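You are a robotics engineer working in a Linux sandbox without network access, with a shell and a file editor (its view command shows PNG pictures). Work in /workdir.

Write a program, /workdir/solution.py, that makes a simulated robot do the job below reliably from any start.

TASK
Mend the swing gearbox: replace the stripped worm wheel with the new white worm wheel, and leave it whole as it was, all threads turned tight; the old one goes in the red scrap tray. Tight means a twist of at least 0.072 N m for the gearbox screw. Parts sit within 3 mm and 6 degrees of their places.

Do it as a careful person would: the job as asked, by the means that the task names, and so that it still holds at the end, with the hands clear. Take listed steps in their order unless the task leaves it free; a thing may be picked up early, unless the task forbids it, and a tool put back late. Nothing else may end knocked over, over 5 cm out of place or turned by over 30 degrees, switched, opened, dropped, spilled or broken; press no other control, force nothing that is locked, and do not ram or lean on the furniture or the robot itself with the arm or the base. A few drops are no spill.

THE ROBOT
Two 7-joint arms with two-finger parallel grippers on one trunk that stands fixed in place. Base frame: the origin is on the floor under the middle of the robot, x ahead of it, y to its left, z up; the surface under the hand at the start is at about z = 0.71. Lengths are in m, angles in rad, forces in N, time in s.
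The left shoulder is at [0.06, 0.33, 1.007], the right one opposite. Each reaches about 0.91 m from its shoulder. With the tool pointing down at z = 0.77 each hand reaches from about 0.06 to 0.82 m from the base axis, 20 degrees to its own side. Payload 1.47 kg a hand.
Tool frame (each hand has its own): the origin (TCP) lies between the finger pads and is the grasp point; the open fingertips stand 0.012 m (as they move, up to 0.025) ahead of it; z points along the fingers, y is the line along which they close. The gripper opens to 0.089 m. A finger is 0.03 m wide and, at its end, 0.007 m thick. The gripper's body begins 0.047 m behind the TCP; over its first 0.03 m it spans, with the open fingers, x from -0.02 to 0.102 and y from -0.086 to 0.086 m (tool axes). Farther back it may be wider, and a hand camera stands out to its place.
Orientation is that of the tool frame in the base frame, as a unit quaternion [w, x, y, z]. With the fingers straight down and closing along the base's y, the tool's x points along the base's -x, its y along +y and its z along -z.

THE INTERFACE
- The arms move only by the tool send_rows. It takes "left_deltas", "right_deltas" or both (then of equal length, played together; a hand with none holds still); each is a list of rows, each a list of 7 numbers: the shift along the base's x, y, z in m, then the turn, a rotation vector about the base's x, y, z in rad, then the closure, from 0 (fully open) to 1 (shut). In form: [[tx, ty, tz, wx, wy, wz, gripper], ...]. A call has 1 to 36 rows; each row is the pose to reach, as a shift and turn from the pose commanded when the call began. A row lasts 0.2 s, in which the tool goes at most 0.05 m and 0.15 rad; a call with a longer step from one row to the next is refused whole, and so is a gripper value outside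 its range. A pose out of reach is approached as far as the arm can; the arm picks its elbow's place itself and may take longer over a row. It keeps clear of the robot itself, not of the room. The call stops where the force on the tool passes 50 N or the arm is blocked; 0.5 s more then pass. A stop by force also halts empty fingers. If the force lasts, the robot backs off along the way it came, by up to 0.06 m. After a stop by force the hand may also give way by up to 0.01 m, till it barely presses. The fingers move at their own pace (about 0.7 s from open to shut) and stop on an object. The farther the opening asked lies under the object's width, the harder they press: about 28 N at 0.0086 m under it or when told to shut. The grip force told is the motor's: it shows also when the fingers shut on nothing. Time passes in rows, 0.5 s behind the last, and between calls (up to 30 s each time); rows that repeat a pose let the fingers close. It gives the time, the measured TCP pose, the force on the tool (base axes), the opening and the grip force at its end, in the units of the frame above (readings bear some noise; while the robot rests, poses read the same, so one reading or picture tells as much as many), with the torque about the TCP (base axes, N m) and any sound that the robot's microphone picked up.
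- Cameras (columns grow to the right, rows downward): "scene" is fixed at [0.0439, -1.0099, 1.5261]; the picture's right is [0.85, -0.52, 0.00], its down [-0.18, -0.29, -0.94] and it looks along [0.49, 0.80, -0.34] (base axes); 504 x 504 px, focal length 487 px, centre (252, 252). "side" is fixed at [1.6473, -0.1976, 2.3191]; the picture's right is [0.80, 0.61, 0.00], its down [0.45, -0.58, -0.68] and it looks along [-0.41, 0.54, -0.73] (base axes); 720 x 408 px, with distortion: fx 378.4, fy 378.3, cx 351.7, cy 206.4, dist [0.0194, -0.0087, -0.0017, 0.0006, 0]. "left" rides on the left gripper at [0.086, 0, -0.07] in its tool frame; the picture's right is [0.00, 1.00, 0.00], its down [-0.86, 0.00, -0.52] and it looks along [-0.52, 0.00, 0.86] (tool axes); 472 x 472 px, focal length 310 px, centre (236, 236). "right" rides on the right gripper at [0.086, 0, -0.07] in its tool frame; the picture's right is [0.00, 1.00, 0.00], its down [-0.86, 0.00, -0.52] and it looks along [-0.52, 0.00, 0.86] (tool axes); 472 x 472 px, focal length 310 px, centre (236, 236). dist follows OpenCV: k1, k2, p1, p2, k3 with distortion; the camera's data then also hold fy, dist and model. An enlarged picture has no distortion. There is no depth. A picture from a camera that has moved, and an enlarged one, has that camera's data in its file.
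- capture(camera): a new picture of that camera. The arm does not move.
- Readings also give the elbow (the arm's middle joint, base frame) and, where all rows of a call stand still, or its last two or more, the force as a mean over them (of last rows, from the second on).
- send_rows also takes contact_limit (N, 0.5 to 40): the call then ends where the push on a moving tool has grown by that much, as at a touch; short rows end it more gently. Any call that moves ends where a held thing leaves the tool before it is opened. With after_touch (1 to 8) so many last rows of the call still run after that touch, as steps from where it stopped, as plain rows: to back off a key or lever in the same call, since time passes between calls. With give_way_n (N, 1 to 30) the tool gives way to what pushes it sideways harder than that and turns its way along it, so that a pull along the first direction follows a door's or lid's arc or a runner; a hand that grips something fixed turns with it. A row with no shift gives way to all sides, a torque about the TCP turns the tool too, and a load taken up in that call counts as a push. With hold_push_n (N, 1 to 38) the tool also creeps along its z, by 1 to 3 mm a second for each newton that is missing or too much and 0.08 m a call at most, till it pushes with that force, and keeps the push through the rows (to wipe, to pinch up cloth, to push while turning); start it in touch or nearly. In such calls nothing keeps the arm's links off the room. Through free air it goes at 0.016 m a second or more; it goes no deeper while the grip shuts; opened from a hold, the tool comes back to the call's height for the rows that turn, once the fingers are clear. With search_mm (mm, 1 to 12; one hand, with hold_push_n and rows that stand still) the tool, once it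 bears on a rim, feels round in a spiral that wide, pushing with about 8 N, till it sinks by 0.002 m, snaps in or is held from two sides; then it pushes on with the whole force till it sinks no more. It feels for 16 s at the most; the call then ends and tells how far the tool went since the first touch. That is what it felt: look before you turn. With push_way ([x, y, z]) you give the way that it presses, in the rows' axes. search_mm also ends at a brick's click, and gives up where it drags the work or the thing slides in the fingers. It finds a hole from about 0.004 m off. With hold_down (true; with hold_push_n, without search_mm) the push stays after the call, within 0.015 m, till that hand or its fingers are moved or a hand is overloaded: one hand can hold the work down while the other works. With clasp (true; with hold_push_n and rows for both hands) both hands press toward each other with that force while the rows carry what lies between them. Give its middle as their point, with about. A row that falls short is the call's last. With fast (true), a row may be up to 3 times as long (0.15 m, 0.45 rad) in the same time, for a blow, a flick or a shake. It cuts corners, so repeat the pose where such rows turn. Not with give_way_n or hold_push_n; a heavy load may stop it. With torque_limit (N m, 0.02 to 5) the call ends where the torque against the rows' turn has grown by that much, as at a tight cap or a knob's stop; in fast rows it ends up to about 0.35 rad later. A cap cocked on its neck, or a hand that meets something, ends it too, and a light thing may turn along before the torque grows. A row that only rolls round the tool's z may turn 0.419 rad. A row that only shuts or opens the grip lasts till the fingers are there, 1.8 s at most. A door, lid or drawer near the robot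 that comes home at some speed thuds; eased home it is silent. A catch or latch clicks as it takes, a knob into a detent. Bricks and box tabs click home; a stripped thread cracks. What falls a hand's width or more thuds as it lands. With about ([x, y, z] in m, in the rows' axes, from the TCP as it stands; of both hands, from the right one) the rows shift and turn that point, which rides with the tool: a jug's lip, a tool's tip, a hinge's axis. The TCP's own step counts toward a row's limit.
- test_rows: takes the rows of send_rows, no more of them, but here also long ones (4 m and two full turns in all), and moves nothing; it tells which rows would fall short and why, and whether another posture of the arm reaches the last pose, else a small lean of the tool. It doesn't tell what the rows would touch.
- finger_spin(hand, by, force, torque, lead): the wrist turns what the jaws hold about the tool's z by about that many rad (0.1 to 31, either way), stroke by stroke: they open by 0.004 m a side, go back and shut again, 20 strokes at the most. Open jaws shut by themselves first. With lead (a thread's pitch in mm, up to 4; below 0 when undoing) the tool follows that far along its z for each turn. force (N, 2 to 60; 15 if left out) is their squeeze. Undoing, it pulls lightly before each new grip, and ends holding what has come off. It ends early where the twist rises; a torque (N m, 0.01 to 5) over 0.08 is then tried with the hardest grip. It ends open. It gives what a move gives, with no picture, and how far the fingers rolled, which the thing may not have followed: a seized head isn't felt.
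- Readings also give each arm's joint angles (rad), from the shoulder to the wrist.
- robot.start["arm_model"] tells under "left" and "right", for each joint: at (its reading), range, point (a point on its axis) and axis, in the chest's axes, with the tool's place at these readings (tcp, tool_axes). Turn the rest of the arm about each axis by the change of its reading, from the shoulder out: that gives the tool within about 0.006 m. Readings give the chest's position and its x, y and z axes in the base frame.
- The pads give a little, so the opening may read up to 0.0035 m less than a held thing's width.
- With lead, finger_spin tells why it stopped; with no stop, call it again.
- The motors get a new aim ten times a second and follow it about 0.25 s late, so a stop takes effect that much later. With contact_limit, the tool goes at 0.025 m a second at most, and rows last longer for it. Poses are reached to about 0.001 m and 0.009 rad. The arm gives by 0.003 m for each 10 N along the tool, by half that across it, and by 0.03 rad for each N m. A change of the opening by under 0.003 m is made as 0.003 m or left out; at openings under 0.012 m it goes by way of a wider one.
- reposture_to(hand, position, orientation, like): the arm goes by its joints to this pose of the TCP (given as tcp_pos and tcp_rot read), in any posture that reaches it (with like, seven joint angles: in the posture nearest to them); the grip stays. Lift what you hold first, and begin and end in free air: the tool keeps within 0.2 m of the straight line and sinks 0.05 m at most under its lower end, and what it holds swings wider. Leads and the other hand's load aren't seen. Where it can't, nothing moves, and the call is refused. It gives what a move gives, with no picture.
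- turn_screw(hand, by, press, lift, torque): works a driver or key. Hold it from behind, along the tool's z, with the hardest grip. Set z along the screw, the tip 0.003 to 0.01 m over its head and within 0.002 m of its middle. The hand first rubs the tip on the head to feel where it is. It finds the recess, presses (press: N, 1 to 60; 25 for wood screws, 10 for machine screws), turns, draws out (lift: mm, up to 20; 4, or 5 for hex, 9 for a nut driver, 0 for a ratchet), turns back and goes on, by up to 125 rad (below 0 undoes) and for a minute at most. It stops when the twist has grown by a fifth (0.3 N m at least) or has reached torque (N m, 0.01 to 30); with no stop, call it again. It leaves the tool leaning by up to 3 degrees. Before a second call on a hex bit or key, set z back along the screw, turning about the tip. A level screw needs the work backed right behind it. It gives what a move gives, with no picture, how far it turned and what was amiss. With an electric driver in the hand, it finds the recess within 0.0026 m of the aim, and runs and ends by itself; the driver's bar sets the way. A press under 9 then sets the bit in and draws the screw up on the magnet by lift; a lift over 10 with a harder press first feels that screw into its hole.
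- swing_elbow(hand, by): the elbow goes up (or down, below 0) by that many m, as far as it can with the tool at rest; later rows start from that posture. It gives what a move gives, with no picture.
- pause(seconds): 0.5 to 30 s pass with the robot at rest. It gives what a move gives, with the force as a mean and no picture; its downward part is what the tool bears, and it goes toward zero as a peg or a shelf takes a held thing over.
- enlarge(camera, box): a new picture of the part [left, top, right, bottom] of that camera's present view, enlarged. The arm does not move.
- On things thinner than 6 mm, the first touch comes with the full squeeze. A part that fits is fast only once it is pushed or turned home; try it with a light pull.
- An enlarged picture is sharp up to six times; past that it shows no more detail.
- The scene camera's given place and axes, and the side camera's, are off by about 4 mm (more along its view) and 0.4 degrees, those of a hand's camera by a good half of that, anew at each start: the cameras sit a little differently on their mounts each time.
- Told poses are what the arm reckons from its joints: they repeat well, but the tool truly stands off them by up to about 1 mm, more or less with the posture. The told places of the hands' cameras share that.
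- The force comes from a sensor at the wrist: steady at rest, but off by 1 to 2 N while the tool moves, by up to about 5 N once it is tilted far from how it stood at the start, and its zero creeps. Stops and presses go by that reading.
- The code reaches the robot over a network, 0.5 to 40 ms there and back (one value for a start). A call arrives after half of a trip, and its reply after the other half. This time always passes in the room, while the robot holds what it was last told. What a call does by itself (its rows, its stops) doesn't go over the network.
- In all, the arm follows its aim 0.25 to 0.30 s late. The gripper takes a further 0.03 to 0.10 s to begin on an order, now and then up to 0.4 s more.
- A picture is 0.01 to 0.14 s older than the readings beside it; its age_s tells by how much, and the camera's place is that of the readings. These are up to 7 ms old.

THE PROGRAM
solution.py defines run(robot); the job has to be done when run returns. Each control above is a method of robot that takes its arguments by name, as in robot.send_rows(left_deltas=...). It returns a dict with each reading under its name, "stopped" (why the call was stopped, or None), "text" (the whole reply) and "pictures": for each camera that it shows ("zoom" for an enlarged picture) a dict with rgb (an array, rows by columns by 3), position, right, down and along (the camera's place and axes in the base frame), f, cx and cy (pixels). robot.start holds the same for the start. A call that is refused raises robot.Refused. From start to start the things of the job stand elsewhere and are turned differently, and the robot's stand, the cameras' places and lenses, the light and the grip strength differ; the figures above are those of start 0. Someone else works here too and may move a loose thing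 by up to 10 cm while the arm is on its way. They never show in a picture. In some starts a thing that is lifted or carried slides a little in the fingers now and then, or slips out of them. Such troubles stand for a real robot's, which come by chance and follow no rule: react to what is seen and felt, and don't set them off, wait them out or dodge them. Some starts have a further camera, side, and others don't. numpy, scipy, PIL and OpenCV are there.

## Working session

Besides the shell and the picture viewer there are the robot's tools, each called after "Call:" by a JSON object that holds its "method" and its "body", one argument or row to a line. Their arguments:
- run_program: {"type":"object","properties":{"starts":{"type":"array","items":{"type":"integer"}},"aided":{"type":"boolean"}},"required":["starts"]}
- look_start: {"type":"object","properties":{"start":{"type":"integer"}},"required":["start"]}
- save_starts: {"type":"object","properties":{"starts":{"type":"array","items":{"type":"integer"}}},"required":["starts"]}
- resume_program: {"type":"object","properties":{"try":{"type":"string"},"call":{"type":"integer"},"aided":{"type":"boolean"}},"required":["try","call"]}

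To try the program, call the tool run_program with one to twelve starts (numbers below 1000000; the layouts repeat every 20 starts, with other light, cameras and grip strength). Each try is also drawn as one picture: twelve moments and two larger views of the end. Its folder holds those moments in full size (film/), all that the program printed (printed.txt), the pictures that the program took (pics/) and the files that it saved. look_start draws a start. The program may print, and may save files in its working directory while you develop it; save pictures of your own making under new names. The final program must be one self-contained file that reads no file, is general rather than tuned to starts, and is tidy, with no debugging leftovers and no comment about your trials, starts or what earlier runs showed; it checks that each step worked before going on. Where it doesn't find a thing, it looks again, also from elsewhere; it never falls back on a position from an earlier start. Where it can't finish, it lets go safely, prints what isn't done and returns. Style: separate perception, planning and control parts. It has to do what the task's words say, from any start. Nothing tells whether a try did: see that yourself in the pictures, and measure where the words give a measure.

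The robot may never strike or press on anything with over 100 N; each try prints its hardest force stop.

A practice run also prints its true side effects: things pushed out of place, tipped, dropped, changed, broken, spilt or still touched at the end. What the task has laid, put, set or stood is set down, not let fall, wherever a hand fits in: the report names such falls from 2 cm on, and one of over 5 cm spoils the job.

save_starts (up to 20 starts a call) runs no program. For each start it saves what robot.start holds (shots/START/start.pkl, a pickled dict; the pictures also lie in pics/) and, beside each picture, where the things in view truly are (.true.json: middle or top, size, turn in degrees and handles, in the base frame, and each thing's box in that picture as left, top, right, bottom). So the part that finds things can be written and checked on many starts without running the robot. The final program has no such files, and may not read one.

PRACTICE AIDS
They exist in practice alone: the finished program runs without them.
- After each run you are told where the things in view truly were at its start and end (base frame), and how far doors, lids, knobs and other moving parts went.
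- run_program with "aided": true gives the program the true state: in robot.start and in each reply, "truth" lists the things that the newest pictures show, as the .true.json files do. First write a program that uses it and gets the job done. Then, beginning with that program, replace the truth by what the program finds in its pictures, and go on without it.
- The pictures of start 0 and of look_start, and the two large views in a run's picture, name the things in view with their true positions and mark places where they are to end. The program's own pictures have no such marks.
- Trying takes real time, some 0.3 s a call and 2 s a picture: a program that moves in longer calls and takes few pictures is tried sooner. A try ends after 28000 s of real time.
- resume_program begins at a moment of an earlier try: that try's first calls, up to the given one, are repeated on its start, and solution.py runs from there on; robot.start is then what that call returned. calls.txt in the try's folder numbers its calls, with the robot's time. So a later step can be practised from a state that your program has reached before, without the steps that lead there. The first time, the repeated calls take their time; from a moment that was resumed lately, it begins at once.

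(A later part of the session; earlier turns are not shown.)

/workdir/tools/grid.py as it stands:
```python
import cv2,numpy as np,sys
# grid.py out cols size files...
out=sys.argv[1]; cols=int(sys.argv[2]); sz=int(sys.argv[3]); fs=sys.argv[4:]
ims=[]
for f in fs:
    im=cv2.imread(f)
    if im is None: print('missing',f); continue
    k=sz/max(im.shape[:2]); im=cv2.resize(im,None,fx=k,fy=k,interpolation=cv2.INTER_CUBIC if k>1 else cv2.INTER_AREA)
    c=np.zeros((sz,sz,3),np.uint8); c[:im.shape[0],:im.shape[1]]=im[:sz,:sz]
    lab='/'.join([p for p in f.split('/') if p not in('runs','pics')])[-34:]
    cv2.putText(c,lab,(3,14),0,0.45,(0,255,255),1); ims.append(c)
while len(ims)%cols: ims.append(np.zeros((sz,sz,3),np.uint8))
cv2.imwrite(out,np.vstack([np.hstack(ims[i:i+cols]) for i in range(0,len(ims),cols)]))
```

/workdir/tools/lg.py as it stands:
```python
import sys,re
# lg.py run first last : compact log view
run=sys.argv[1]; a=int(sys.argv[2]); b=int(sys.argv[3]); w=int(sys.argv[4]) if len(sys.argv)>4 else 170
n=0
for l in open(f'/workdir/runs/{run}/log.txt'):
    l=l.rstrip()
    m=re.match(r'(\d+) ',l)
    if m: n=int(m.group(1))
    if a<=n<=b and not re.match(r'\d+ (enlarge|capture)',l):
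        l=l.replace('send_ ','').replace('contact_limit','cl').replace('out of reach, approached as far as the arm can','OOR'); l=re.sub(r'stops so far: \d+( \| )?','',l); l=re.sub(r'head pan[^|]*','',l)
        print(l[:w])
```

```bash
cd /workdir && head -30 runs/041_start174/printed.txt; python3 tools/lg.py 041_start174 55 125 230
```

```text
call 145 experiment>take_out>park>insert>feel_in>rise: a screw does not go into its hole
call 192 experiment>let_go>park>insert>feel_in>rise: a screw does not go into its hole
call 237 experiment>let_go>park>insert>feel_in>rise: a screw does not go into its hole
call 288 experiment>take_out>park>insert>feel_in>rise: a screw does not go into its hole
call 335 experiment>let_go>park>insert>feel_in>rise: a screw does not go into its hole
call 380 experiment>let_go>park>insert>feel_in>rise: a screw does not go into its hole
call 431 experiment>take_out>park>insert>feel_in>rise: a screw does not go into its hole
call 478 experiment>let_go>park>insert>feel_in>rise: a screw does not go into its hole
call 523 experiment>let_go>park>insert>feel_in>rise: a screw does not go into its hole
call 574 experiment>take_out>park>insert>feel_in>rise: a screw does not go into its hole
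call 621 experiment>let_go>park>insert>feel_in>rise: a screw does not go into its hole
call 666 experiment>let_go>park>insert>feel_in>rise: a screw does not go into its hole
call 717 experiment>take_out>park>insert>feel_in>rise: a screw does not go into its hole
call 764 experiment>let_go>park>insert>feel_in>rise: a screw does not go into its hole
call 809 experiment>let_go>park>insert>feel_in>rise: a screw does not go into its hole
call 860 experiment>take_out>park>insert>feel_in>rise: a screw does not go into its hole
call 907 experiment>let_go>park>insert>feel_in>rise: a screw does not go into its hole
call 952 experiment>let_go>park>insert>feel_in>rise: a screw does not go into its hole
Not done: take out screw 1; take out screw 2; take out screw 3; lift off the cover; take out the collar; take out the stripped wheel and put it in the tray.
call 999 experiment>fetch>pick_up>stand_up>seize>grip>stay[white wheel]: the fingers do not get at the fallen white wheel
call 1017 experiment>fetch>pick_up>stand_up>seize>grip>stay[white wheel]: the fingers do not get at the fallen white wheel
call 1035 experiment>fetch>pick_up>stand_up>seize>grip>stay[white wheel]: the fingers do not get at the fallen white wheel
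call 1053 experiment>fetch>pick_up>stand_up>seize>grip>stay[white wheel]: the fingers do not get at the fallen white wheel
call 1071 experiment>fetch>pick_up>stand_up>seize>grip>stay[white wheel]: the fingers do not get at the fallen white wheel
call 1089 experiment>fetch>pick_up>stand_up>seize>grip>stay[white wheel]: the fingers do not get at the fallen white wheel
white wheel LOST 977 1099 [([0.412, -0.217, 0.723], 108)]
calls 1099 cpu 19
55 93 l 0.4369 -0.103 0.7995 h-2.564 F 0.2 0.3 1.2 Tz 0.01 o 0.0 J 3.1 0.1 -2.57 n=8 cl=5 stopped in row 2 (left hand): touch
>> experiment>remove>fetch>take_off>pull_knob>stay[knob]
56 95 l 0.4366 -0.1026 0.799 h-2.566 F -4.2 8.6 24.5 Tz -0.04 o 0.0 J 3.1 0.1 -2.57 n=7 hold_push_n=24 push_way=[0, 0, -1] hold_down=True
>> experiment>remove>fetch>take_off>pull_knob>draw_up[knob]
57 96 r 0.4631 -0.1433 0.8418 h-0.990 F 3.4 0.1 -4.6 Tz 0.01 o 0.0216 J 0.3 -0.0 1.44 n=1
58 96 r 0.463 -0.1433 0.8418 h-0.990 F 5.3 1.0 -8.7 Tz 0.01 o 0.0216 J 0.3 -0.0 1.44 n=1
59 97 r 0.4628 -0.143 0.8484 h-0.990 F 0.2 -0.7 0.0 Tz 0.0 o 0.0216 J 0.3 -0.0 1.44 n=1 heard: pop
>> experiment>remove>fetch>take_off>pull_knob[knob]
60 100 l 0.3816 -0.0189 0.951 h-2.563 F 0.0 0.0 0.0 Tz 0.0 o 0.0 J 2.2 0.4 -2.41 n=6
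>> experiment>remove>fetch>take_off>pull_knob>rest>rise[knob]
61 101 l 0.3817 -0.0191 0.9657 h-2.563 F -0.1 0.0 0.1 Tz 0.0 o 0.0 J 2.1 0.5 -2.41 n=1
>> experiment>remove>fetch>take_off>pull_knob>rest[knob]
62 106 l 0.33 0.4507 1.0 h-1.079 F 0.0 0.0 0.1 Tz -0.01 o 0.0 J -0.3 -0.0 -1.46 n=19
63 108 repos l 0.3301 0.4498 0.9999 h0.417 F 0.0 0.2 0.0 Tz 0.0 o 0.0 J -0.4 -0.0 0.0
>> experiment>remove>fetch>take_off>lift_off>touch[knob]
64 110 r 0.4636 -0.1431 0.8591 h-0.990 F -0.1 -0.2 -0.4 Tz 0.0 o 0.0216 J 0.3 -0.0 1.44 n=8 cl=15
>> experiment>remove>fetch>take_off>lift_off>rise[knob]
65 111 r 0.4629 -0.1433 0.8734 h-0.990 F 0.3 -0.1 -0.3 Tz 0.0 o 0.0216 J 0.3 -0.0 1.43 n=2
>> experiment>remove>park>set_down>travel[knob]
66 115 r 0.352 0.0417 0.786 h-0.990 F 0.0 -0.1 -0.1 Tz 0.0 o 0.0216 J 0.6 -0.2 2.02 n=17
>> experiment>remove>park>set_down>touch[knob]
67 119 r 0.3519 0.0418 0.7417 h-0.990 F -0.2 -0.3 0.4 Tz 0.01 o 0.0216 J 0.6 -0.2 2.07 n=8 cl=3 stopped in row 7 (right hand): touch
>> experiment>remove>park>set_down>grip>stay[knob]
68 120 r 0.3519 0.0418 0.7417 h-0.990 F 0.0 0.0 -0.1 Tz 0.01 o 0.0372 J 0.6 -0.2 2.07 n=3
>> experiment>remove>park>set_down>rise[knob]
69 121 r 0.3518 0.0418 0.8163 h-0.990 F 0.2 0.2 -0.2 Tz 0.0 o 0.0372 J 0.6 -0.1 1.99 n=2
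>> experiment>remove>park>set_down[knob]
## truth cream pull knob [0.353, 0.041, 0.723] -92.0 0
## truth screws [0.432, -0.173, 0.773] 0 [0.434, -0.113, 0.773] 0
## find_part [(([0.352 , 0.0411, 0.736 ]), 1.5786525011062622)]
## STEP 3 after call 70
>> experiment>take_out>undo>spin>close_in>sight>inspect>sight_gearbox>sight>travel
71 125 r 0.4624 -0.1922 0.914 h1.533 F -0.2 0.1 -0.1 Tz 0.0 o 0.0372 J 0.2 0.0 -1.21 n=15
>> experiment>take_out>undo>spin>close_in>sight>inspect>sight_gearbox>sight
## truth brass clutch collar [0.464, -0.144, 0.795] -92.0 0
## truth screws [0.432, -0.173, 0.773] 0 [0.434, -0.113, 0.773] 0 [0.494, -0.175, 0.773] 0
## find_pattern [ 0.4637 -0.1437] 1.5380 sc [1.14 1.13 1.12] off [0. 0. 0.]
>> experiment>take_out>undo>spin>close_in>travel
73 128 r 0.4335 -0.1122 0.8186 h-0.797 F 0.3 0.0 0.3 Tz 0.02 o 0.0151 J 0.2 -0.1 1.37 n=11
>> experiment>take_out>undo>spin>close_in>touch
74 130 r 0.4339 -0.1126 0.8017 h-0.797 F -0.1 0.1 0.2 Tz 0.01 o 0.0151 J 0.2 -0.1 1.39 n=8 cl=3 stopped in row 8 (right hand): touch
>> experiment>take_out>undo>spin
75 131 r 0.4339 -0.1126 0.8017 h-0.797 F 0.1 0.1 0.2 Tz 0.01 o 0.0151 J 0.2 -0.1 1.39 n=1
>> experiment>take_out>undo>spin>stroke
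76 135 r 0.4338 -0.1129 0.8029 h2.775 F -0.2 -0.2 -0.1 Tz 0.0 o 0.0089 J -0.2 -0.2 -2.07 n=16
77 141 r 0.4339 -0.113 0.8031 h2.775 F 0.1 -0.9 -0.1 Tz 0.02 o 0.0089 J -0.2 -0.2 -2.08 n=24
78 148 r 0.4338 -0.113 0.8031 h2.780 F -0.1 -0.5 -0.3 Tz 0.02 o 0.0089 J -0.2 -0.2 -2.08 n=24
79 154 r 0.4336 -0.1128 0.803 h2.780 F 0.0 -1.3 0.0 Tz 0.01 o 0.0089 J -0.2 -0.2 -2.08 n=24
80 160 r 0.4339 -0.113 0.8027 h2.778 F 0.4 -1.0 -0.1 Tz 0.01 o 0.0089 J -0.2 -0.2 -2.08 n=24
81 166 r 0.4339 -0.1129 0.8031 h2.775 F -0.5 -0.8 0.8 Tz 0.02 o 0.0091 J -0.2 -0.2 -2.08 n=24
82 172 r 0.4337 -0.113 0.8031 h2.780 F -0.1 -0.5 0.1 Tz 0.01 o 0.0089 J -0.2 -0.2 -2.08 n=24
>> experiment>take_out>undo>spin>grip>stay
83 174 r 0.4337 -0.113 0.8031 h2.778 F -0.1 -0.1 -0.1 Tz 0.01 o 0.0149 J -0.2 -0.2 -2.08 n=3
>> experiment>take_out>undo>spin>rise
84 174 r 0.4338 -0.112 0.8194 h2.780 F 0.3 0.4 0.2 Tz 0.01 o 0.0149 J -0.2 -0.2 -2.12 n=1
>> experiment>take_out>undo>spin>grip>stay
85 176 r 0.4332 -0.1124 0.8181 h2.780 F -0.1 -0.2 -0.1 Tz 0.01 o 0.0 J -0.2 -0.2 -2.12 n=3
>> experiment>take_out>undo>spin>touch
86 178 r 0.4335 -0.1122 0.8086 h2.780 F -0.2 -0.3 0.7 Tz 0.02 o 0.0 J -0.2 -0.2 -2.09 n=8 cl=2 stopped in row 5 (right hand): touch
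>> experiment>take_out>undo>spin>rest>rise
87 179 r 0.4331 -0.1129 0.91 h2.780 F 0.0 -0.3 -0.4 Tz 0.01 o 0.0 J -0.2 0.1 -2.3 n=3
>> experiment>take_out>undo>spin>rest
88 182 r 0.3297 -0.4205 0.9993 h1.172 F -0.1 0.1 0.0 Tz 0.01 o 0.0 J -0.7 0.2 -1.7 n=12
89 184 repos r 0.3301 -0.4198 1.0001 h-0.319 F 0.0 0.1 -0.3 Tz 0.01 o 0.0 J -0.3 -0.0 0.0
## spin ((0, 1, 7), {0: 3.9, 1: 0.0, 2: 0.0})
>> experiment>take_out>draw_out>close_in>sight>inspect>sight_gearbox>sight>travel
90 187 r 0.4622 -0.1908 0.9146 h1.537 F 0.0 -0.2 -0.1 Tz 0.02 o 0.0 J 0.3 0.0 -1.2 n=12
>> experiment>take_out>draw_out>close_in>sight>inspect>sight_gearbox>sight
## truth screws [0.431, -0.173, 0.773] 0 [0.434, -0.113, 0.777] 0 [0.493, -0.175, 0.773] 0
## find_pattern [ 0.4634 -0.1438] 1.5370 sc [1.15 1.15 1.14] off [0.1 0.1 0. ]
>> experiment>take_out>draw_out>close_in>travel
92 191 r 0.4335 -0.1125 0.8187 h-0.806 F 0.0 -0.1 0.2 Tz 0.02 o 0.0149 J 0.3 -0.0 1.37 n=11
>> experiment>take_out>draw_out>close_in>touch
93 193 r 0.4335 -0.113 0.8015 h-0.806 F -0.1 -0.2 0.5 Tz 0.02 o 0.0149 J 0.3 -0.1 1.38 n=8 cl=3 stopped in row 8 (right hand): touch
>> experiment>take_out>draw_out
94 194 r 0.4332 -0.113 0.8039 h-0.806 F 0.0 -0.1 0.1 Tz 0.02 o 0.0149 J 0.3 -0.1 1.38 n=1
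>> experiment>take_out>draw_out>stroke
95 198 r 0.4331 -0.1129 0.8044 h2.773 F 0.0 -0.5 0.1 Tz 0.02 o 0.0091 J -0.1 -0.2 -2.12 n=16
>> experiment>take_out>draw_out>draw_up
96 199 r 0.4333 -0.1131 0.8045 h2.775 F 0.7 0.4 -2.9 Tz 0.01 o 0.0091 J -0.1 -0.2 -2.12 n=1
>> experiment>take_out>draw_out>stroke
97 205 r 0.4335 -0.1131 0.8046 h2.773 F -0.2 0.0 0.0 Tz 0.02 o 0.0089 J -0.0 -0.2 -2.13 n=24
>> experiment>take_out>draw_out>draw_up
98 206 r 0.4335 -0.1128 0.8057 h2.775 F -0.1 -0.1 0.1 Tz 0.02 o 0.0089 J -0.0 -0.2 -2.13 n=1
99 207 r 0.4335 -0.1129 0.8064 h2.775 F -0.2 0.1 -0.2 Tz 0.02 o 0.0089 J -0.0 -0.2 -2.13 n=1
100 208 r 0.4335 -0.113 0.8064 h2.775 F -0.1 0.0 -0.1 Tz 0.02 o 0.0089 J -0.0 -0.2 -2.13 n=1
101 208 r 0.4335 -0.113 0.8076 h2.775 F 0.0 -0.1 -0.2 Tz 0.02 o 0.0089 J -0.0 -0.2 -2.14 n=1
102 209 r 0.4334 -0.1129 0.8087 h2.775 F -0.2 -0.1 -0.2 Tz 0.02 o 0.0089 J -0.0 -0.1 -2.14 n=1
>> experiment>take_out>park>inspect_rack>sight>travel
103 215 r 0.5598 -0.3391 0.8796 h-1.572 F -0.1 -0.4 0.3 Tz 0.03 o 0.0089 J -0.4 -0.1 1.63 n=28
>> experiment>take_out>park>inspect_rack>sight
## truth screws [0.431, -0.173, 0.773] 0 [0.56, -0.343, 0.851] 1
## find_pattern [ 0.5601 -0.3898] -1.5708 sc [2.05 2.1 2.06] off [0. 0. 0.]
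>> experiment>take_out>park>insert>travel
105 218 r 0.5601 -0.3655 0.7701 h-1.571 F -0.2 -0.1 0.4 Tz 0.03 o 0.0089 J -0.4 -0.2 1.67 n=11
>> experiment>take_out>park>insert>feel_in>touch
106 220 r 0.56 -0.3659 0.7612 h-1.571 F -0.2 -0.3 0.4 Tz 0.03 o 0.0089 J -0.4 -0.3 1.68 n=8 cl=2 stopped in row 5 (right hand): touch
>> experiment>take_out>park>insert>feel_in
107 221 r 0.5599 -0.358 0.7637 h-1.579 F -0.1 0.2 -0.1 Tz 0.03 o 0.0089 J -0.4 -0.3 1.7 n=3
>> experiment>take_out>park>insert>feel_in>feel_down>touch
108 222 r 0.5603 -0.3581 0.7611 h-1.578 F -0.2 0.0 -0.1 Tz 0.03 o 0.0089 J -0.4 -0.3 1.7 n=10 cl=2 stopped in row 5 (right hand): touch
>> experiment>take_out>park>insert>feel_in>feel_down
109 224 r 0.5611 -0.3575 0.7623 h-1.578 F 0.0 -0.1 -0.2 Tz 0.02 o 0.0089 J -0.4 -0.3 1.7 n=3
>> experiment>take_out>park>insert>feel_in>feel_down>touch
110 225 r 0.5613 -0.3576 0.761 h-1.578 F -0.2 -0.2 -0.1 Tz 0.03 o 0.0089 J -0.4 -0.3 1.7 n=9 cl=2 stopped in row 4 (right hand): touch
>> experiment>take_out>park>insert>feel_in>feel_down
111 226 r 0.5611 -0.3576 0.7622 h-1.578 F -0.2 -0.2 0.1 Tz 0.02 o 0.0089 J -0.4 -0.3 1.7 n=3
>> experiment>take_out>park>insert>feel_in>feel_down>touch
112 228 r 0.5607 -0.3566 0.7611 h-1.578 F -0.5 -0.3 0.5 Tz 0.01 o 0.0089 J -0.4 -0.3 1.7 n=9 cl=2 stopped in row 4 (right hand): touch
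>> experiment>take_out>park>insert>feel_in>feel_down
113 229 r 0.5597 -0.3573 0.7624 h-1.578 F -0.3 -0.2 0.0 Tz 0.02 o 0.0089 J -0.4 -0.3 1.7 n=3
>> experiment>take_out>park>insert>feel_in>feel_down>touch
114 230 r 0.5602 -0.3574 0.761 h-1.578 F -0.3 -0.1 0.2 Tz 0.02 o 0.0089 J -0.4 -0.3 1.7 n=9 cl=2 stopped in row 4 (right hand): touch
>> experiment>take_out>park>insert>feel_in>feel_down
115 231 r 0.5591 -0.3578 0.7622 h-1.578 F -0.3 -0.2 0.0 Tz 0.02 o 0.0089 J -0.4 -0.3 1.7 n=3
>> experiment>take_out>park>insert>feel_in>feel_down>touch
116 233 r 0.5594 -0.358 0.7614 h-1.578 F -0.3 0.0 0.0 Tz 0.02 o 0.0089 J -0.4 -0.3 1.7 n=9 cl=2 stopped in row 4 (right hand): touch
>> experiment>take_out>park>insert>feel_in>feel_down
117 234 r 0.5597 -0.3589 0.7621 h-1.578 F -0.2 0.1 0.0 Tz 0.02 o 0.0089 J -0.4 -0.2 1.7 n=3
>> experiment>take_out>park>insert>feel_in>feel_down>touch
118 235 r 0.5597 -0.359 0.7612 h-1.578 F -0.3 0.0 0.3 Tz 0.02 o 0.0089 J -0.4 -0.3 1.7 n=9 cl=2 stopped in row 4 (right hand): touch
>> experiment>take_out>park>insert>feel_in>feel_down
119 236 r 0.5607 -0.3583 0.7624 h-1.578 F -0.4 -0.2 0.2 Tz 0.01 o 0.0089 J -0.4 -0.2 1.7 n=3
>> experiment>take_out>park>insert>feel_in>feel_down>touch
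120 238 r 0.5606 -0.3582 0.7611 h-1.578 F -0.6 -0.1 0.3 Tz 0.02 o 0.0089 J -0.4 -0.2 1.7 n=9 cl=2 stopped in row 4 (right hand): touch
>> experiment>take_out>park>insert>feel_in>feel_down
121 239 r 0.5618 -0.3578 0.7621 h-1.578 F -0.2 -0.2 0.0 Tz 0.02 o 0.0089 J -0.4 -0.2 1.7 n=3
>> experiment>take_out>park>insert>feel_in>feel_down>touch
122 240 r 0.5619 -0.358 0.7612 h-1.578 F -0.3 -0.2 0.0 Tz 0.02 o 0.0089 J -0.4 -0.2 1.7 n=9 cl=2 stopped in row 4 (right hand): touch
>> experiment>take_out>park>insert>feel_in>feel_down
123 241 r 0.5615 -0.3571 0.7622 h-1.578 F -0.4 -0.2 0.1 Tz 0.02 o 0.0089 J -0.4 -0.2 1.7 n=3
>> experiment>take_out>park>insert>feel_in>feel_down>touch
124 243 r 0.5613 -0.3571 0.7611 h-1.578 F -0.4 -0.2 0.4 Tz 0.02 o 0.0089 J -0.4 -0.2 1.7 n=9 cl=2 stopped in row 4 (right hand): touch
>> experiment>take_out>park>insert>feel_in>feel_down
125 244 r 0.5612 -0.3564 0.7623 h-1.578 F -0.3 -0.1 0.0 Tz 0.03 o 0.0089 J -0.4 -0.2 1.7 n=3
>> experiment>take_out>park>insert>feel_in>feel_down>touch
```

```bash
cd /workdir && cat src/b_sight.py; cat tools/use.py; ls runs/041_start174/p1[04]*.png
```

```text
# ---------------------------------------------------------------------------------------------
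# Perception
# ---------------------------------------------------------------------------------------------

class Camera:
    """What is learnt about one camera: its colour gains, and its mounting error in its own axes."""

    def __init__(self, picture):
        pixels = picture["rgb"].reshape(-1, 3).astype(float)
        pixels = pixels[(pixels[:, 1] > 35) & (pixels.max(axis=1) < 245)]
        grey = np.median(pixels / pixels[:, 1:2], axis=0) * np.median(pixels[:, 1])
        self.gains = np.float32(0.35 / grey)
        self.mount = np.zeros(6)
        self.focal, self.middle = picture["f"], picture["cx"]

    def box_around(self, point, radius):
        """The square of the picture that shows a ball around a point given in the tool's axes."""
        seen = CAMERA_AXES @ (point - CAMERA_PLACE)
        half = int(np.clip(self.focal * radius / seen[2], 40, self.middle))
        column, row = np.clip(self.middle + self.focal * seen[:2] / seen[2], half, 2 * self.middle - half)
        return [int(column) - half, int(row) - half, int(column) + half, int(row) + half]

    def view(self, picture):
        return View(picture, self.gains, self.mount)

    def calibrate(self, sightings):
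        """Fit the mounting error to (view, pattern) pairs of the seated screws; tells whether they agree."""
        def misfit(guess):
            mount, true_places = guess[:6], laid_out(SCREW_LAYOUT, guess[6:8], guess[8])
            errors = [mount[:3] / [0.002, 0.002, 0.0045], mount[3:] / 0.004]
            for view, pattern in sightings:
                mended = View(view.picture, self.gains, mount)
                for seen, true in zip(pattern.places[pattern.visible], true_places[pattern.visible]):
                    errors.append((mended.ground(view.pixel(at(seen, HEAD_TOP)), HEAD_TOP) - true) / 0.0003)
            return np.concatenate(errors)

        first = sightings[0][1]
        fit = least_squares(misfit, [*self.mount, *first.centre, first.axis], x_scale=0.001)
        if fit.cost < 30:
            self.mount = fit.x[:6]
        return fit.cost < 30


class View:
    """A picture together with the place and the axes of the camera that took it."""

    def __init__(self, picture, gains, mount):
        told = np.array([picture["right"], picture["down"], picture["along"]]).T
        self.picture, self.gains = picture, gains
        self.image = picture["rgb"].astype(np.float32) * gains
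        self.eye = np.array(picture["position"]) + told @ mount[:3]
        self.axes = told @ turn(mount[3:])
        self.focal = picture["f"]
        self.middle = np.array([picture["cx"], picture["cy"]]) - 0.5

    def pixel(self, points):
        seen = (points - self.eye) @ self.axes
        return self.middle + self.focal * seen[..., :2] / np.maximum(seen[..., 2:], 1e-6)

    def ray(self, pixel):
        return self.axes @ np.append((np.asarray(pixel) - self.middle) / self.focal, 1)

    def ground(self, pixel, z):
        ray = self.ray(pixel)
        return (self.eye + ray * (z - self.eye[2]) / ray[2])[:2]

    def grain(self, point):
        """The size of one pixel at a point."""
        return length(point - self.eye) / self.focal

    def from_above(self, grid, z):
        """The picture laid on a level plane, and which cells of the grid it covers."""
        levels = np.full((grid.count, grid.count), z)
        pixels = self.pixel(np.dstack([grid.places, levels])).astype(np.float32)
        image = cv2.remap(self.image, pixels, None, cv2.INTER_LINEAR, borderMode=cv2.BORDER_REPLICATE)
        return image, ((pixels >= 0) & (pixels <= np.array(self.image.shape[1::-1]) - 1)).all(axis=2)


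class Grid:
    """A square of cells around a centre; rows run along x and columns along y."""

    def __init__(self, centre, half, step):
        self.centre, self.step = np.asarray(centre)[:2], step
        self.count = 2 * int(half / step) + 1
        self.corner = self.centre - step * (self.count // 2)
        self.places = self.corner + step * np.moveaxis(np.indices((self.count, self.count)), 0, -1)

    def cell(self, xy):
        cell = np.rint((xy - self.corner) / self.step).astype(int).clip(0, self.count - 1)
        return cell[..., 0], cell[..., 1]

    def distances(self, xy):
        return np.linalg.norm(self.places - xy, axis=2)

    def peak(self, scores, near, within):
        """The best place within a distance of a point, and its score."""
        allowed = np.where(self.distances(near) <= within, scores, -np.inf)
        cell = np.unravel_index(np.argmax(allowed), allowed.shape)
        return self.places[cell], float(allowed[cell])

    def peaks(self, scores, near, within, count, apart):
        """The best places, one after the other, that lie some way apart."""
        for _ in range(count):
            xy, score = self.peak(scores, near, within)
            yield xy, score
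            scores = np.where(self.distances(xy) < apart, 0, scores)


def blur(image, sigma):
    return cv2.GaussianBlur(np.float32(image), (0, 0), sigma)


def correlate(field, kernel):
    """The real part of the correlation of a complex field with a complex kernel."""
    return sum(cv2.filter2D(np.float32(take(field)), -1, np.float32(take(kernel)),
                            borderType=cv2.BORDER_CONSTANT) for take in (np.real, np.imag))


def colour_mask(image, colour):
    """Which pixels of a balanced image have a colour."""
    red, green, blue = np.moveaxis(blur(image, 1), -1, 0)
    warmth = (red - blue) / (red + blue + 0.03)
    redness = (red - green) / (red + green + 0.03)
    return {
        "white": (np.abs(warmth) < 0.18) & (green > 0.48),
        "grey": np.abs(warmth) < 0.14,
        "yellow": (warmth > 0.14) & (redness < 0.6 * warmth),
        "red": (redness > 0.25) & (redness > 0.8 * warmth),
        "blue": warmth < -0.17,
    }[colour]


def tinted(view, image, part):
    """Which pixels of an image from a view have a part's colour, or are too bright to tell."""
    return colour_mask(image, part.colour) | (image[..., 0] > 250 * view.gains[0])


def edge_field(view, grid, z):
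    """The slopes of the picture on a level plane, scaled so that a clear edge is above 1 in any light."""
    image, covered = view.from_above(grid, z)
    along_x, along_y = np.gradient(blur(image, 1.2), axis=(0, 1))
    slope = (along_x + 1j * along_y) * covered[..., None]
    energy = np.mean(np.abs(slope) ** 2, axis=2)
    contrast = blur(energy, 2.5) + 3 * np.median(energy[covered] if covered.any() else 0) + 2e-6
    return slope / np.sqrt(contrast)[..., None]


def rim_scores(view, grid, rims, top):
    """For each cell, how well the picture's edges follow the rims of a thing that stands there."""
    away = bearing(grid.centre - view.eye[:2])
    total = 0
    for rim in rims:
        slope = edge_field(view, grid, top - rim.drop)
        cells = rim.radius / grid.step
        rows, columns = np.mgrid[-int(cells) - 3:int(cells) + 4, -int(cells) - 3:int(cells) + 4]
        angle = np.arctan2(columns, rows)
        ring = np.exp(-(np.hypot(rows, columns) - cells) ** 2) * (rim.arc * np.cos(angle - away) >= 0)
        ring /= ring.sum()
        if rim.shade == EITHER:
            total += correlate(np.mean(slope ** 2, axis=2), ring * np.exp(2j * angle))
        else:
            total += correlate(np.mean(slope * np.abs(slope), axis=2), -rim.shade * ring * np.exp(1j * angle))
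    return total / len(rims)


def find_part(view, part, near, within, count=1, by_colour=True):
    """The likeliest places of an upright part's top around a point, as (place, score) pairs."""
    grid = Grid(near, within + part.width / 2 + 0.003, max(0.8 * view.grain(near), 0.00018))
    scores = rim_scores(view, grid, part.rims, near[2])
    if by_colour:
        image = view.from_above(grid, near[2])[0]
        scores = scores * np.minimum(1, 1.6 * blur(tinted(view, image, part), part.width / 4 / grid.step))
    return [(at(xy, near[2]), score) for xy, score in grid.peaks(scores, near[:2], within, count, part.width)]


@dataclass
class Lying:
    """A part as it has come to rest: its middle, its axis's tilt, and where its top end points."""
    middle: np.ndarray
    tilt: float
    direction: float
    score: float = 0.0

    @property
    def axes(self):
        return turn(self.direction * UP) @ turn([0, self.tilt, 0])


def find_oddments(view, part, near, within, count):
    """The places where something of a part's size and colour stands out most from the ground around it."""
    grid, z = Grid(near, within, 0.001), TABLE + part.shape.width / 2
    size = part.shape.width / grid.step
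    image, covered = view.from_above(grid, z)
    shades = np.uint8(np.clip(150 * np.sqrt(image), 0, 255))
    contrast = np.linalg.norm(shades - np.float32(cv2.medianBlur(shades, 2 * int(1.5 * size) + 1)), axis=2)
    odd = np.minimum(1, contrast / 40) * tinted(view, image, part) * covered
    scores = (blur(odd, size / 3) - 1.7 * blur(odd, size)) * (1 - grid.distances(grid.centre) / 3 / within)
    return [at(xy, z) for xy, _ in grid.peaks(scores, grid.centre, within, count, part.height)]


def outline(view, part, lying, step):
    """The edge that a lying part shows on the level plane through its middle, as a kernel."""
    around = np.linspace(0, 2 * np.pi, 24, endpoint=False)
    circles = np.array([np.c_[radius * unit(around).T, 0 * around + height] for height, radius in part.shape.outline])
    rays = lying.middle + circles @ lying.axes.T - view.eye
    cells = (view.eye + rays * (lying.middle[2] - view.eye[2]) / rays[..., 2:] - lying.middle)[..., 1::-1] / step
    half = int(np.abs(cells).max()) + 4
    mask = np.zeros((6 * half + 3,) * 2, np.uint8)
    for ends in zip(cells, cells[1:]):
        cv2.fillConvexPoly(mask, cv2.convexHull(np.int32(3 * (np.vstack(ends) + half) + 1.5)), 1)
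    along_x, along_y = np.gradient(blur(mask, 1.5)[1::3, 1::3])
    slope = along_x + 1j * along_y
    return slope ** 2 / np.sum(np.abs(slope) ** 2)


def find_lying(views, part, near, within, floors, turns=36):
    """The way of lying around a place that best fits a part's outline in views that agree to a millimetre."""
    step = max(part.shape.width / 40, *(0.8 * view.grain(near) for view in views))
    grid = Grid(near, within + part.height, step)
    window = np.ones((2 * int(0.0008 / step) + 1,) * 2)
    fields = {}

    def fit(guess):
        z = guess.middle[2]
        if z not in fields:
            fields[z] = [np.mean(edge_field(view, grid, z) ** 2, axis=2) for view in views]
        fits = [correlate(field, outline(view, part, guess, step)) for view, field in zip(views, fields[z])]
        scores = np.mean([0.8 * cv2.dilate(each, window) + 0.2 * each for each in fits], axis=0)
        xy, score = grid.peak(scores, near[:2], within)
        return Lying(at(xy, z), guess.tilt, guess.direction, score)

    def best(guesses):
        return max(map(fit, guesses), key=lambda lying: lying.score)

    rough = best(Lying(at(near, floor + part.shape.extent(tilt)), tilt, 2 * np.pi * k / turns)
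                 for floor in floors for tilt in part.shape.tilts for k in range(turns if 0 < tilt < 3 else 1))
    return best(Lying(rough.middle, rough.tilt, rough.direction + aside) for aside in np.linspace(-4, 4, 7) / turns)


def crossing(sightings):
    """The point nearest to the lines of sight, given as (view, a point on the line) pairs."""
    across = [np.eye(3) - np.outer(point - view.eye, point - view.eye) / length(point - view.eye) ** 2
              for view, point in sightings]
    return np.linalg.solve(sum(across), sum(a @ view.eye for a, (view, _) in zip(across, sightings)))


def laid_out(layout, centre, axis):
    return centre + layout @ np.array([unit(axis), unit(axis + np.pi / 2)])


@dataclass
class Pattern:
    """Three screws or screw holes: the pose that fits them, and where and how well each is seen.

    The gearbox's centre is its spindle, and its axis points from there to the motor.
    """
    centre: np.ndarray
    axis: float
    holes: np.ndarray
    places: np.ndarray
    scores: np.ndarray

    @property
    def visible(self):
        return self.scores > 0.6

    @property
    def count(self):
        return int(np.sum(self.visible))


def find_pattern(view, layout, marks, near, within, axis=None):
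    """A layout of three marks, each given as (rims, height), around a place and turned about like axis."""
    grid = Grid(near, within + 0.052, max(0.8 * view.grain(at(near, marks[0][1])), 0.00025))
    play = 0.0008 + grid.step
    levels = {mark: rim_scores(view, grid, *mark) for mark in set(marks)}
    scores = [levels[mark] for mark in marks]
    window = np.ones((2 * int(play / grid.step) + 1,) * 2)
    spread = np.array([cv2.dilate(np.sqrt(level.clip(0, 1)), window) for level in scores])
    centres = Grid(near, within, play).places.reshape(-1, 1, 2)
    swing = np.clip(within / 0.04, 0.3, 0.7)
    angles = np.arange(-np.pi, np.pi, 0.02) if axis is None else axis + np.arange(-swing, swing, 0.02)
    fits = np.array([spread[(range(3), *grid.cell(laid_out(layout, centres, angle)))].sum(axis=1)
                     for angle in angles])
    best_angle, best_centre = np.unravel_index(np.argmax(fits), fits.shape)
    guesses = laid_out(layout, centres[best_centre], angles[best_angle])
    places, peaks = map(np.array, zip(*(grid.peak(level, guess, 2 * play) for level, guess in zip(scores, guesses))))
    weights = 2000 * peaks.clip(0.05, 1)[:, None] ** 2
    pose = least_squares(lambda p: ((laid_out(layout, p[:2], p[2]) - places) * weights).ravel(),
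                         [*centres[best_centre, 0], angles[best_angle]], loss="soft_l1").x
    return Pattern(pose[:2], pose[2], laid_out(layout, pose[:2], pose[2]), places, peaks)


def find_edge(view, centre, distance, facing):
    """The direction in which a level straight edge, a distance from a centre, truly faces, or None."""
    along, across = np.meshgrid(np.arange(-0.02, 0.02, 0.0005), np.arange(-0.003, 0.003, 0.0001))
    middle = centre + at(distance * unit(facing), 0)
    angles, steps = facing + np.arange(-0.15, 0.15, 0.002), []
    for angle in angles:
        band = middle + across[..., None] * at(unit(angle), 0) + along[..., None] * at(unit(angle + np.pi / 2), 0)
        profile = cv2.remap(view.image, np.float32(view.pixel(band)), None, cv2.INTER_LINEAR).mean(axis=(1, 2))
        steps.append(np.sum(np.diff(profile) ** 2))
    return angles[np.argmax(steps)] if max(steps) > 2 * np.median(steps) else None


def patches(view, grid, z, colour, smallest, largest):
    """The places (n by 2) of each patch of a colour whose area lies between two bounds."""
    image, covered = view.from_above(grid, z)
    mask = np.uint8(colour_mask(image, colour) & covered)
    count, labels = cv2.connectedComponents(cv2.morphologyEx(mask, cv2.MORPH_CLOSE, np.ones((7, 7))))
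    areas = np.bincount(labels.ravel()) * grid.step ** 2
    return [grid.places[labels == k] for k in range(1, count) if smallest < areas[k] < largest]


def find_tray(view, near, within):
    """The middle of the red tray, or None."""
    for patch in patches(view, Grid(near, within + 0.08, 0.0015), TABLE + 0.02, "red", 0.007, 0.02):
        middle, sides, _ = cv2.minAreaRect(np.float32(patch))
        if 0.095 < min(sides) and max(sides) < 0.135:
            return np.array(middle)
    return None


@dataclass
class Driver:
    """The screwdriver as it lies: the end of its handle, and the direction to its tip."""
    butt: np.ndarray
    direction: float

    def lies_like(self, other):
        return length(self.butt - other.butt) < 0.009 and abs(wrap(self.direction - other.direction)) < 0.07


def find_driver(view, near, within):
    """The screwdriver, known by the two blue ends of its handle, or None."""
    blue = patches(view, Grid(near, within + 0.1, 0.0007), DRIVER_AXIS + 0.004, "blue", 1.5e-4, 1e-3)
    for neck in blue:
        for cap in blue:
            span = neck.mean(axis=0) - cap.mean(axis=0)
            if not 0.068 < length(span) < 0.092:
                continue
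            axes = np.array([unit(bearing(span)), unit(bearing(span) + np.pi / 2)])
            (neck_low, neck_high), (cap_low, cap_high) = (
                np.percentile(patch @ axes.T, [1, 99], axis=0) for patch in (neck, cap))
            if neck_high[0] - neck_low[0] > cap_high[0] - cap_low[0]:
                butt = np.array([cap_low[0], (cap_low[1] + cap_high[1]) / 2]) @ axes
                return Driver(butt, bearing((neck_low + neck_high) / 2 @ axes - butt))
    return None


def find_tip(view, near):
    """The pixel of the driver's tip, or None: where its shaft, rising from the picture's foot, ends."""
    half = round(SHAFT_RADIUS / view.grain(near))
    downward, across = np.abs(np.gradient(np.log(blur(view.image.mean(axis=2), 1.5) + 0.03)))
    sides = np.sqrt(np.roll(across, half, axis=1) * np.roll(across, -half, axis=1))
    stretch = cv2.blur(sides, (1, 2 * half + 1))
    ending = np.roll(stretch, -half, axis=0) - np.roll(stretch, half, axis=0)
    scores = np.sqrt(ending.clip(0) * cv2.blur(downward, (2 * half - 1, 1)))
    rows, columns = np.indices(scores.shape)
    expected = view.pixel(near)
    scores[np.hypot(columns - expected[0], rows - expected[1]) > 4 * half] = 0
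    row, column = np.unravel_index(np.argmax(scores), scores.shape)
    return np.array([column, row]) if scores[row, column] > 0.012 else None


def clutter(view, grid):
    """For each cell, 1 where the bench shows colour or edges, 0 where it is bare, between if unseen."""
    image, covered = view.from_above(grid, TABLE)
    edges = np.hypot(*np.gradient(np.log(blur(image.mean(axis=2), 0.7) + 0.05))) > 0.08
    return np.where(covered, edges | ~colour_mask(image, "grey"), 0.15)

import sys; sys.path.insert(0,'/workdir/tools')
from pics import *
for f in ('a_head','b_sight','c_plan'): exec(open(f'/workdir/src/{f}.py').read())
np.set_printoptions(precision=2,suppress=True,linewidth=170)
NAMES={'knob':'cream pull knob','cover':'black gearbox cover','collar':'brass clutch collar','stripped wheel':'stripped worm wheel','white wheel':'white worm wheel'}
PARTS={p.name:p for p in (KNOB,COVER,COLLAR,OLD_WHEEL,NEW_WHEEL)}
def start(s): return pickle.load(open(f'/workdir/shots/{s}/start.pkl','rb'))
def V(q): return View(q,q['gains'],q['mount'])
runs/041_start174/p1000.png
runs/041_start174/p1001.png
runs/041_start174/p1011.png
runs/041_start174/p1013.png
runs/041_start174/p1018.png
runs/041_start174/p1019.png
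runs/041_start174/p1029.png
runs/041_start174/p1031.png
runs/041_start174/p1036.png
runs/041_start174/p1037.png
runs/041_start174/p104.png
runs/041_start174/p1047.png
runs/041_start174/p1049.png
runs/041_start174/p1054.png
runs/041_start174/p1055.png
runs/041_start174/p1065.png
runs/041_start174/p1067.png
runs/041_start174/p1072.png
runs/041_start174/p1073.png
runs/041_start174/p1083.png
runs/041_start174/p1085.png
runs/041_start174/p1090.png
runs/041_start174/p1091.png
runs/041_start174/p146.png
runs/041_start174/p147.png
```

```bash
cd /workdir && python3 tools/grid.py tmp/g.png 3 500 runs/041_start174/p104.png runs/041_start174/p146.png runs/041_start174/p1000.png && echo ok; cat tools/pics.py
```

```text
ok
import pickle,glob,cv2,numpy as np,os
def load(run,n):
    q=pickle.load(open(f'/workdir/runs/{run}/p{n:03d}.pkl','rb')); q['rgb']=cv2.imread(f'/workdir/runs/{run}/p{n:03d}.png')[:,:,::-1].copy(); q['n']=n; q['run']=run; return q
def labelled(run,test):
    for f in sorted(glob.glob(f'/workdir/runs/{run}/p*.pkl')):
        q=pickle.load(open(f,'rb'))
        if test(q['label']): yield load(run,int(os.path.basename(f)[1:-4]))
def T(q,name): return [t for t in (q['truth'] or []) if t['name']==name]
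def sheet(out,ims,cols,size=None):
    if size: ims=[cv2.resize(i,(size,size),interpolation=cv2.INTER_AREA if i.shape[0]>size else cv2.INTER_CUBIC) for i in ims]
    ims=list(ims)
    while len(ims)%cols: ims.append(np.zeros_like(ims[0]))
    cv2.imwrite(out,np.vstack([np.hstack(ims[i:i+cols]) for i in range(0,len(ims),cols)])[:,:,::-1])
def tool(q):
    r,d,a=(np.array(q[k]) for k in('right','down','along'))
    x=-0.8563*d-0.5166*a; z=-0.5166*d+0.8563*a
    return np.array(q['position'])-0.086*x+0.07*z,np.stack([x,r,z],1)
```

View /workdir/tmp/g.png

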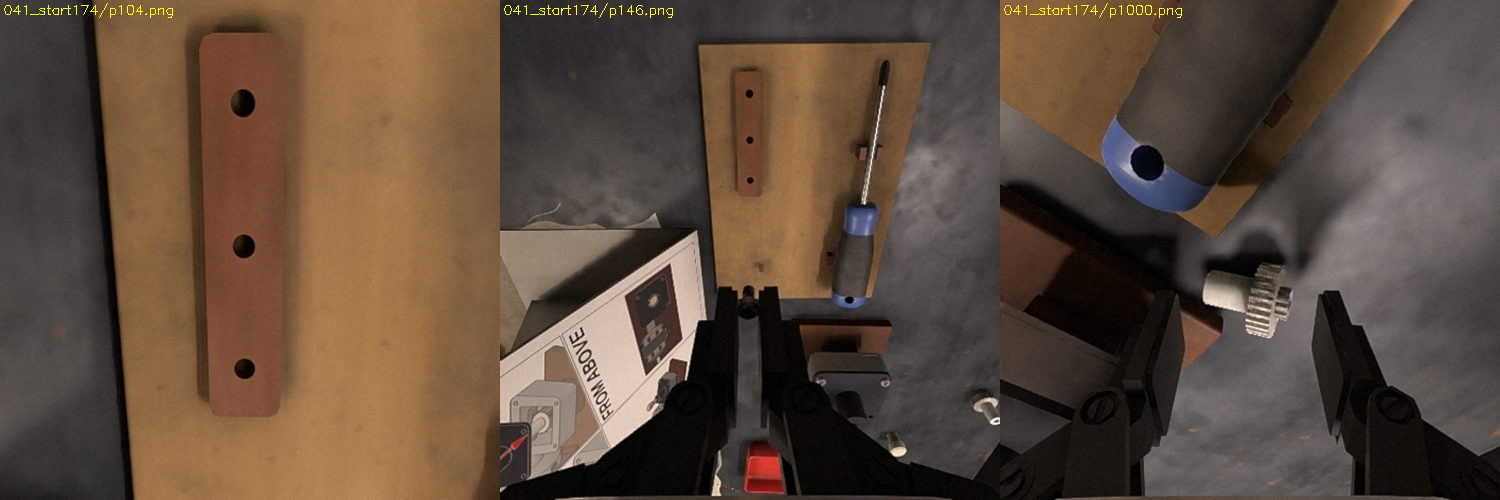

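```bash
cd /workdir && for s in 171 172 173 177 178; do echo "== $s"; awk '!seen[substr($0,index($0,$3))]++' runs/041_start$s/printed.txt | cut -c1-210 | head -14; done; grep -h -B4 REFUSED runs/041_start17[178]/log.txt | cut -c1-260 | head -40
```

```text
== 171
The gearbox is mended.
white wheel recovered 284 317 [([0.315, 0.15, 0.728], 0)]
call 356 experiment>fetch>pick_up>stand_up>seize>grip>stay[knob]: the fingers do not get at the fallen knob
call 402 experiment>fetch>pick_up>stand_up>turn_over>lay>lean_over>travel[knob]: what the right hand held has slipped from it
knob recovered 334 492 [([0.391, 0.146, 0.723], 0)]
collar recovered 509 559 [([0.367, -0.271, 0.715], 180)]
call 667 experiment>put_in>retrieve>lean_heading>rest[collar]: it found no way there; nothing moved
call 708 experiment>put_in>retrieve>lean_over>travel[collar]: what the right hand held has slipped from it
screw 0 True 635 766
call 816 experiment>put_in>retrieve>seize_fallen>turn_over>lean_heading>rest[collar]: it found no way there; nothing moved
call 821 experiment>let_go>park>lay>lean_over>travel[screw]: what the right hand held has slipped from it
screw 1 True 784 901
call 1111 experiment>put_in>retrieve>seize_fallen>locate_fallen>search_fallen>search>recognise[screw]: the screw is not to be seen
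call 1330 experiment>put_in>retrieve>seize_fallen>locate_fallen>search_fallen>search>recognise>examine>travel[screw]: the right arm does not reach [-0.063 -0.582  0.882]
== 172
call 107 experiment>take_out>park>insert>travel: what the right hand held has slipped from it
call 131 experiment>take_out>retrieve>seize_fallen>seize>grip>stay[screw]: the fingers do not get at the fallen screw
Not done: take out screw 1; take out screw 2; take out screw 3; lift off the cover; take out the collar; take out the stripped wheel and put it in the tray.
call 276 experiment>fetch>pick_up>stand_up>seize>grip>stay[white wheel]: the fingers do not get at the fallen white wheel
call 291 experiment>fetch>pick_up>stand_up>seize>travel[white wheel]: the right arm stopped in row 10 (right hand): the force on the tool passed its limit at 50 N (the readings are from after the stop); the com
white wheel LOST 254 373 [([0.594, -0.166, 0.723], 108)]
calls 373 cpu 33
== 173
The gearbox is mended.
white wheel recovered 285 373 [([0.302, 0.145, 0.728], 0)]
knob recovered 390 423 [([0.25, -0.042, 0.723], 0)]
collar recovered 440 467 [([0.299, 0.07, 0.715], 180)]
screw 0 True 547 618
call 664 experiment>put_in>retrieve>seize_fallen>seize>grip>stay[screw]: the fingers do not get at the fallen screw
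screw 1 False 636 794
calls 794 cpu 53
== 177
The gearbox is mended.
call 380 experiment>park>set_down>travel[white wheel]: what the right hand held has slipped from it
white wheel recovered 282 456 [([0.444, 0.187, 0.728], 0)]
call 611 experiment>fetch>pick_up>locate>search_part>search>recognise[knob]: the knob is not to be seen
call 621 experiment>let_go>rest[knob]: it found no way there; nothing moved
call 880 experiment>fetch>pick_up>stand_up>locate_fallen>search_fallen>search>recognise>examine[knob]: the knob is not to be seen
knob LOST 473 936 [([0.385, -0.128, 0.013], 180)]
calls 936 cpu 115
== 178
The gearbox is mended.
white wheel recovered 322 410 [([0.371, 0.16, 0.728], 0)]
call 452 experiment>fetch>pick_up>stand_up>turn_over>lean_heading>rest[knob]: it found no way there; nothing moved
knob recovered 427 538 [([0.497, -0.085, 0.723], 0)]
collar recovered 555 588 []
screw 0 True 666 738
call 785 experiment>put_in>retrieve>seize_fallen>seize>travel[screw]: the right arm stopped in row 9 (right hand): the force on the tool passed its limit at 144 N (the readings are from after the stop); the com
call 806 experiment>put_in>retrieve>seize_fallen>seize>travel[screw]: the right arm stopped in row 14 (right hand): the force on the tool passed its limit at 75 N (the readings are from after the stop); the com
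call 827 experiment>put_in>retrieve>seize_fallen>seize>travel[screw]: the right arm stopped in row 14 (right hand): the force on the tool passed its limit at 66 N (the readings are from after the stop); the com
call 873 experiment>put_in>retrieve>seize_fallen>turn_over>lean_heading>rest[collar]: it found no way there; nothing moved
screw 1 True 756 966
screw 2 True 984 1056
calls 1125 cpu 82
>> experiment>put_in>retrieve>lean_heading>rest>rise[collar]
665 1174 send_ r 0.2877 0.0363 0.9091 h-3.066 F -0.1 0.2 0.2 Tz 0.02 o 0.0088 J -0.6 -0.5 -1.83 n=4 
>> experiment>put_in>retrieve>lean_heading>rest[collar]
666 1178 send_ r 0.3298 -0.4202 0.9987 h1.182 F -0.2 0.4 0.4 Tz 0.02 o 0.0088 J -2.3 -0.7 -0.76 n=15 
667 REFUSED reposture_to it found no way there; nothing moved
--
>> experiment>put_in>retrieve>seize_fallen>turn_over>lean_heading>rest>rise[collar]
814 1410 send_ r 0.4596 0.0333 0.9096 h1.460 F -0.2 0.0 0.2 Tz 0.03 o 0.004 J -1.7 0.3 -0.93 n=4 
>> experiment>put_in>retrieve>seize_fallen>turn_over>lean_heading>rest[collar]
815 1414 send_ r 0.3293 -0.4193 0.9991 h1.179 F -0.2 0.2 0.1 Tz 0.03 o 0.004 J -2.4 -0.6 -0.82 n=13 
816 REFUSED reposture_to it found no way there; nothing moved
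--
>> experiment>put_in>retrieve>lean_heading>rest>rise[collar]
949 1622 send_ r 0.3405 0.0538 0.9093 h2.757 F -0.1 0.4 0.3 Tz 0.02 o 0.0088 J -1.3 0.1 -1.93 n=4 
>> experiment>put_in>retrieve>lean_heading>rest[collar]
950 1626 send_ r 0.3305 -0.4191 0.9998 h1.177 F -0.2 0.2 0.2 Tz 0.02 o 0.0088 J -2.4 -0.6 -0.84 n=13 
951 REFUSED reposture_to it found no way there; nothing moved
--
>> experiment>let_go>rest>rise[knob]
619 1094 send_ r 0.4314 -0.1874 1.03 h0.281 F -0.4 0.0 -0.2 Tz 0.02 o 0.0381 J -1.3 -0.7 0.7 n=1 
>> experiment>let_go>rest[knob]
620 1096 send_ r 0.3298 -0.4206 1.0003 h0.281 F -0.5 0.3 -0.1 Tz 0.02 o 0.0381 J -2.0 -0.8 0.35 n=7 
621 REFUSED reposture_to it found no way there; nothing moved
--
>> experiment>fetch>pick_up>stand_up>turn_over>lean_heading>rest>rise[knob]
450 852 send_ r 0.3674 0.0955 0.91 h1.919 F 0.6 0.7 0.7 Tz 0.0 o 0.0281 J -1.3 0.4 -1.24 n=4 
>> experiment>fetch>pick_up>stand_up>turn_over>lean_heading>rest[knob]
451 856 send_ r 0.3294 -0.4199 0.9998 h1.177 F 0.0 0.6 1.0 Tz 0.0 o 0.0281 J -2.2 -0.7 -0.71 n=14 
452 REFUSED reposture_to it found no way there; nothing moved
--
>> experiment>put_in>retrieve>seize_fallen>turn_over>lean_heading>rest>rise[collar]
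871 1521 send_ r 0.3631 -0.1832 0.9097 h0.116 F 0.5 0.8 1.9 Tz 0.0 o 0.0086 J -1.7 -0.6 0.83 n=4 
>> experiment>put_in>retrieve>seize_fallen>turn_over>lean_heading>rest[collar]
872 1523 send_ r 0.3291 -0.42 0.9994 h0.114 F 0.1 0.8 1.6 Tz 0.0 o 0.0086 J -2.2 -0.7 0.36 n=7 
873 REFUSED reposture_to it found no way there; nothing moved
```

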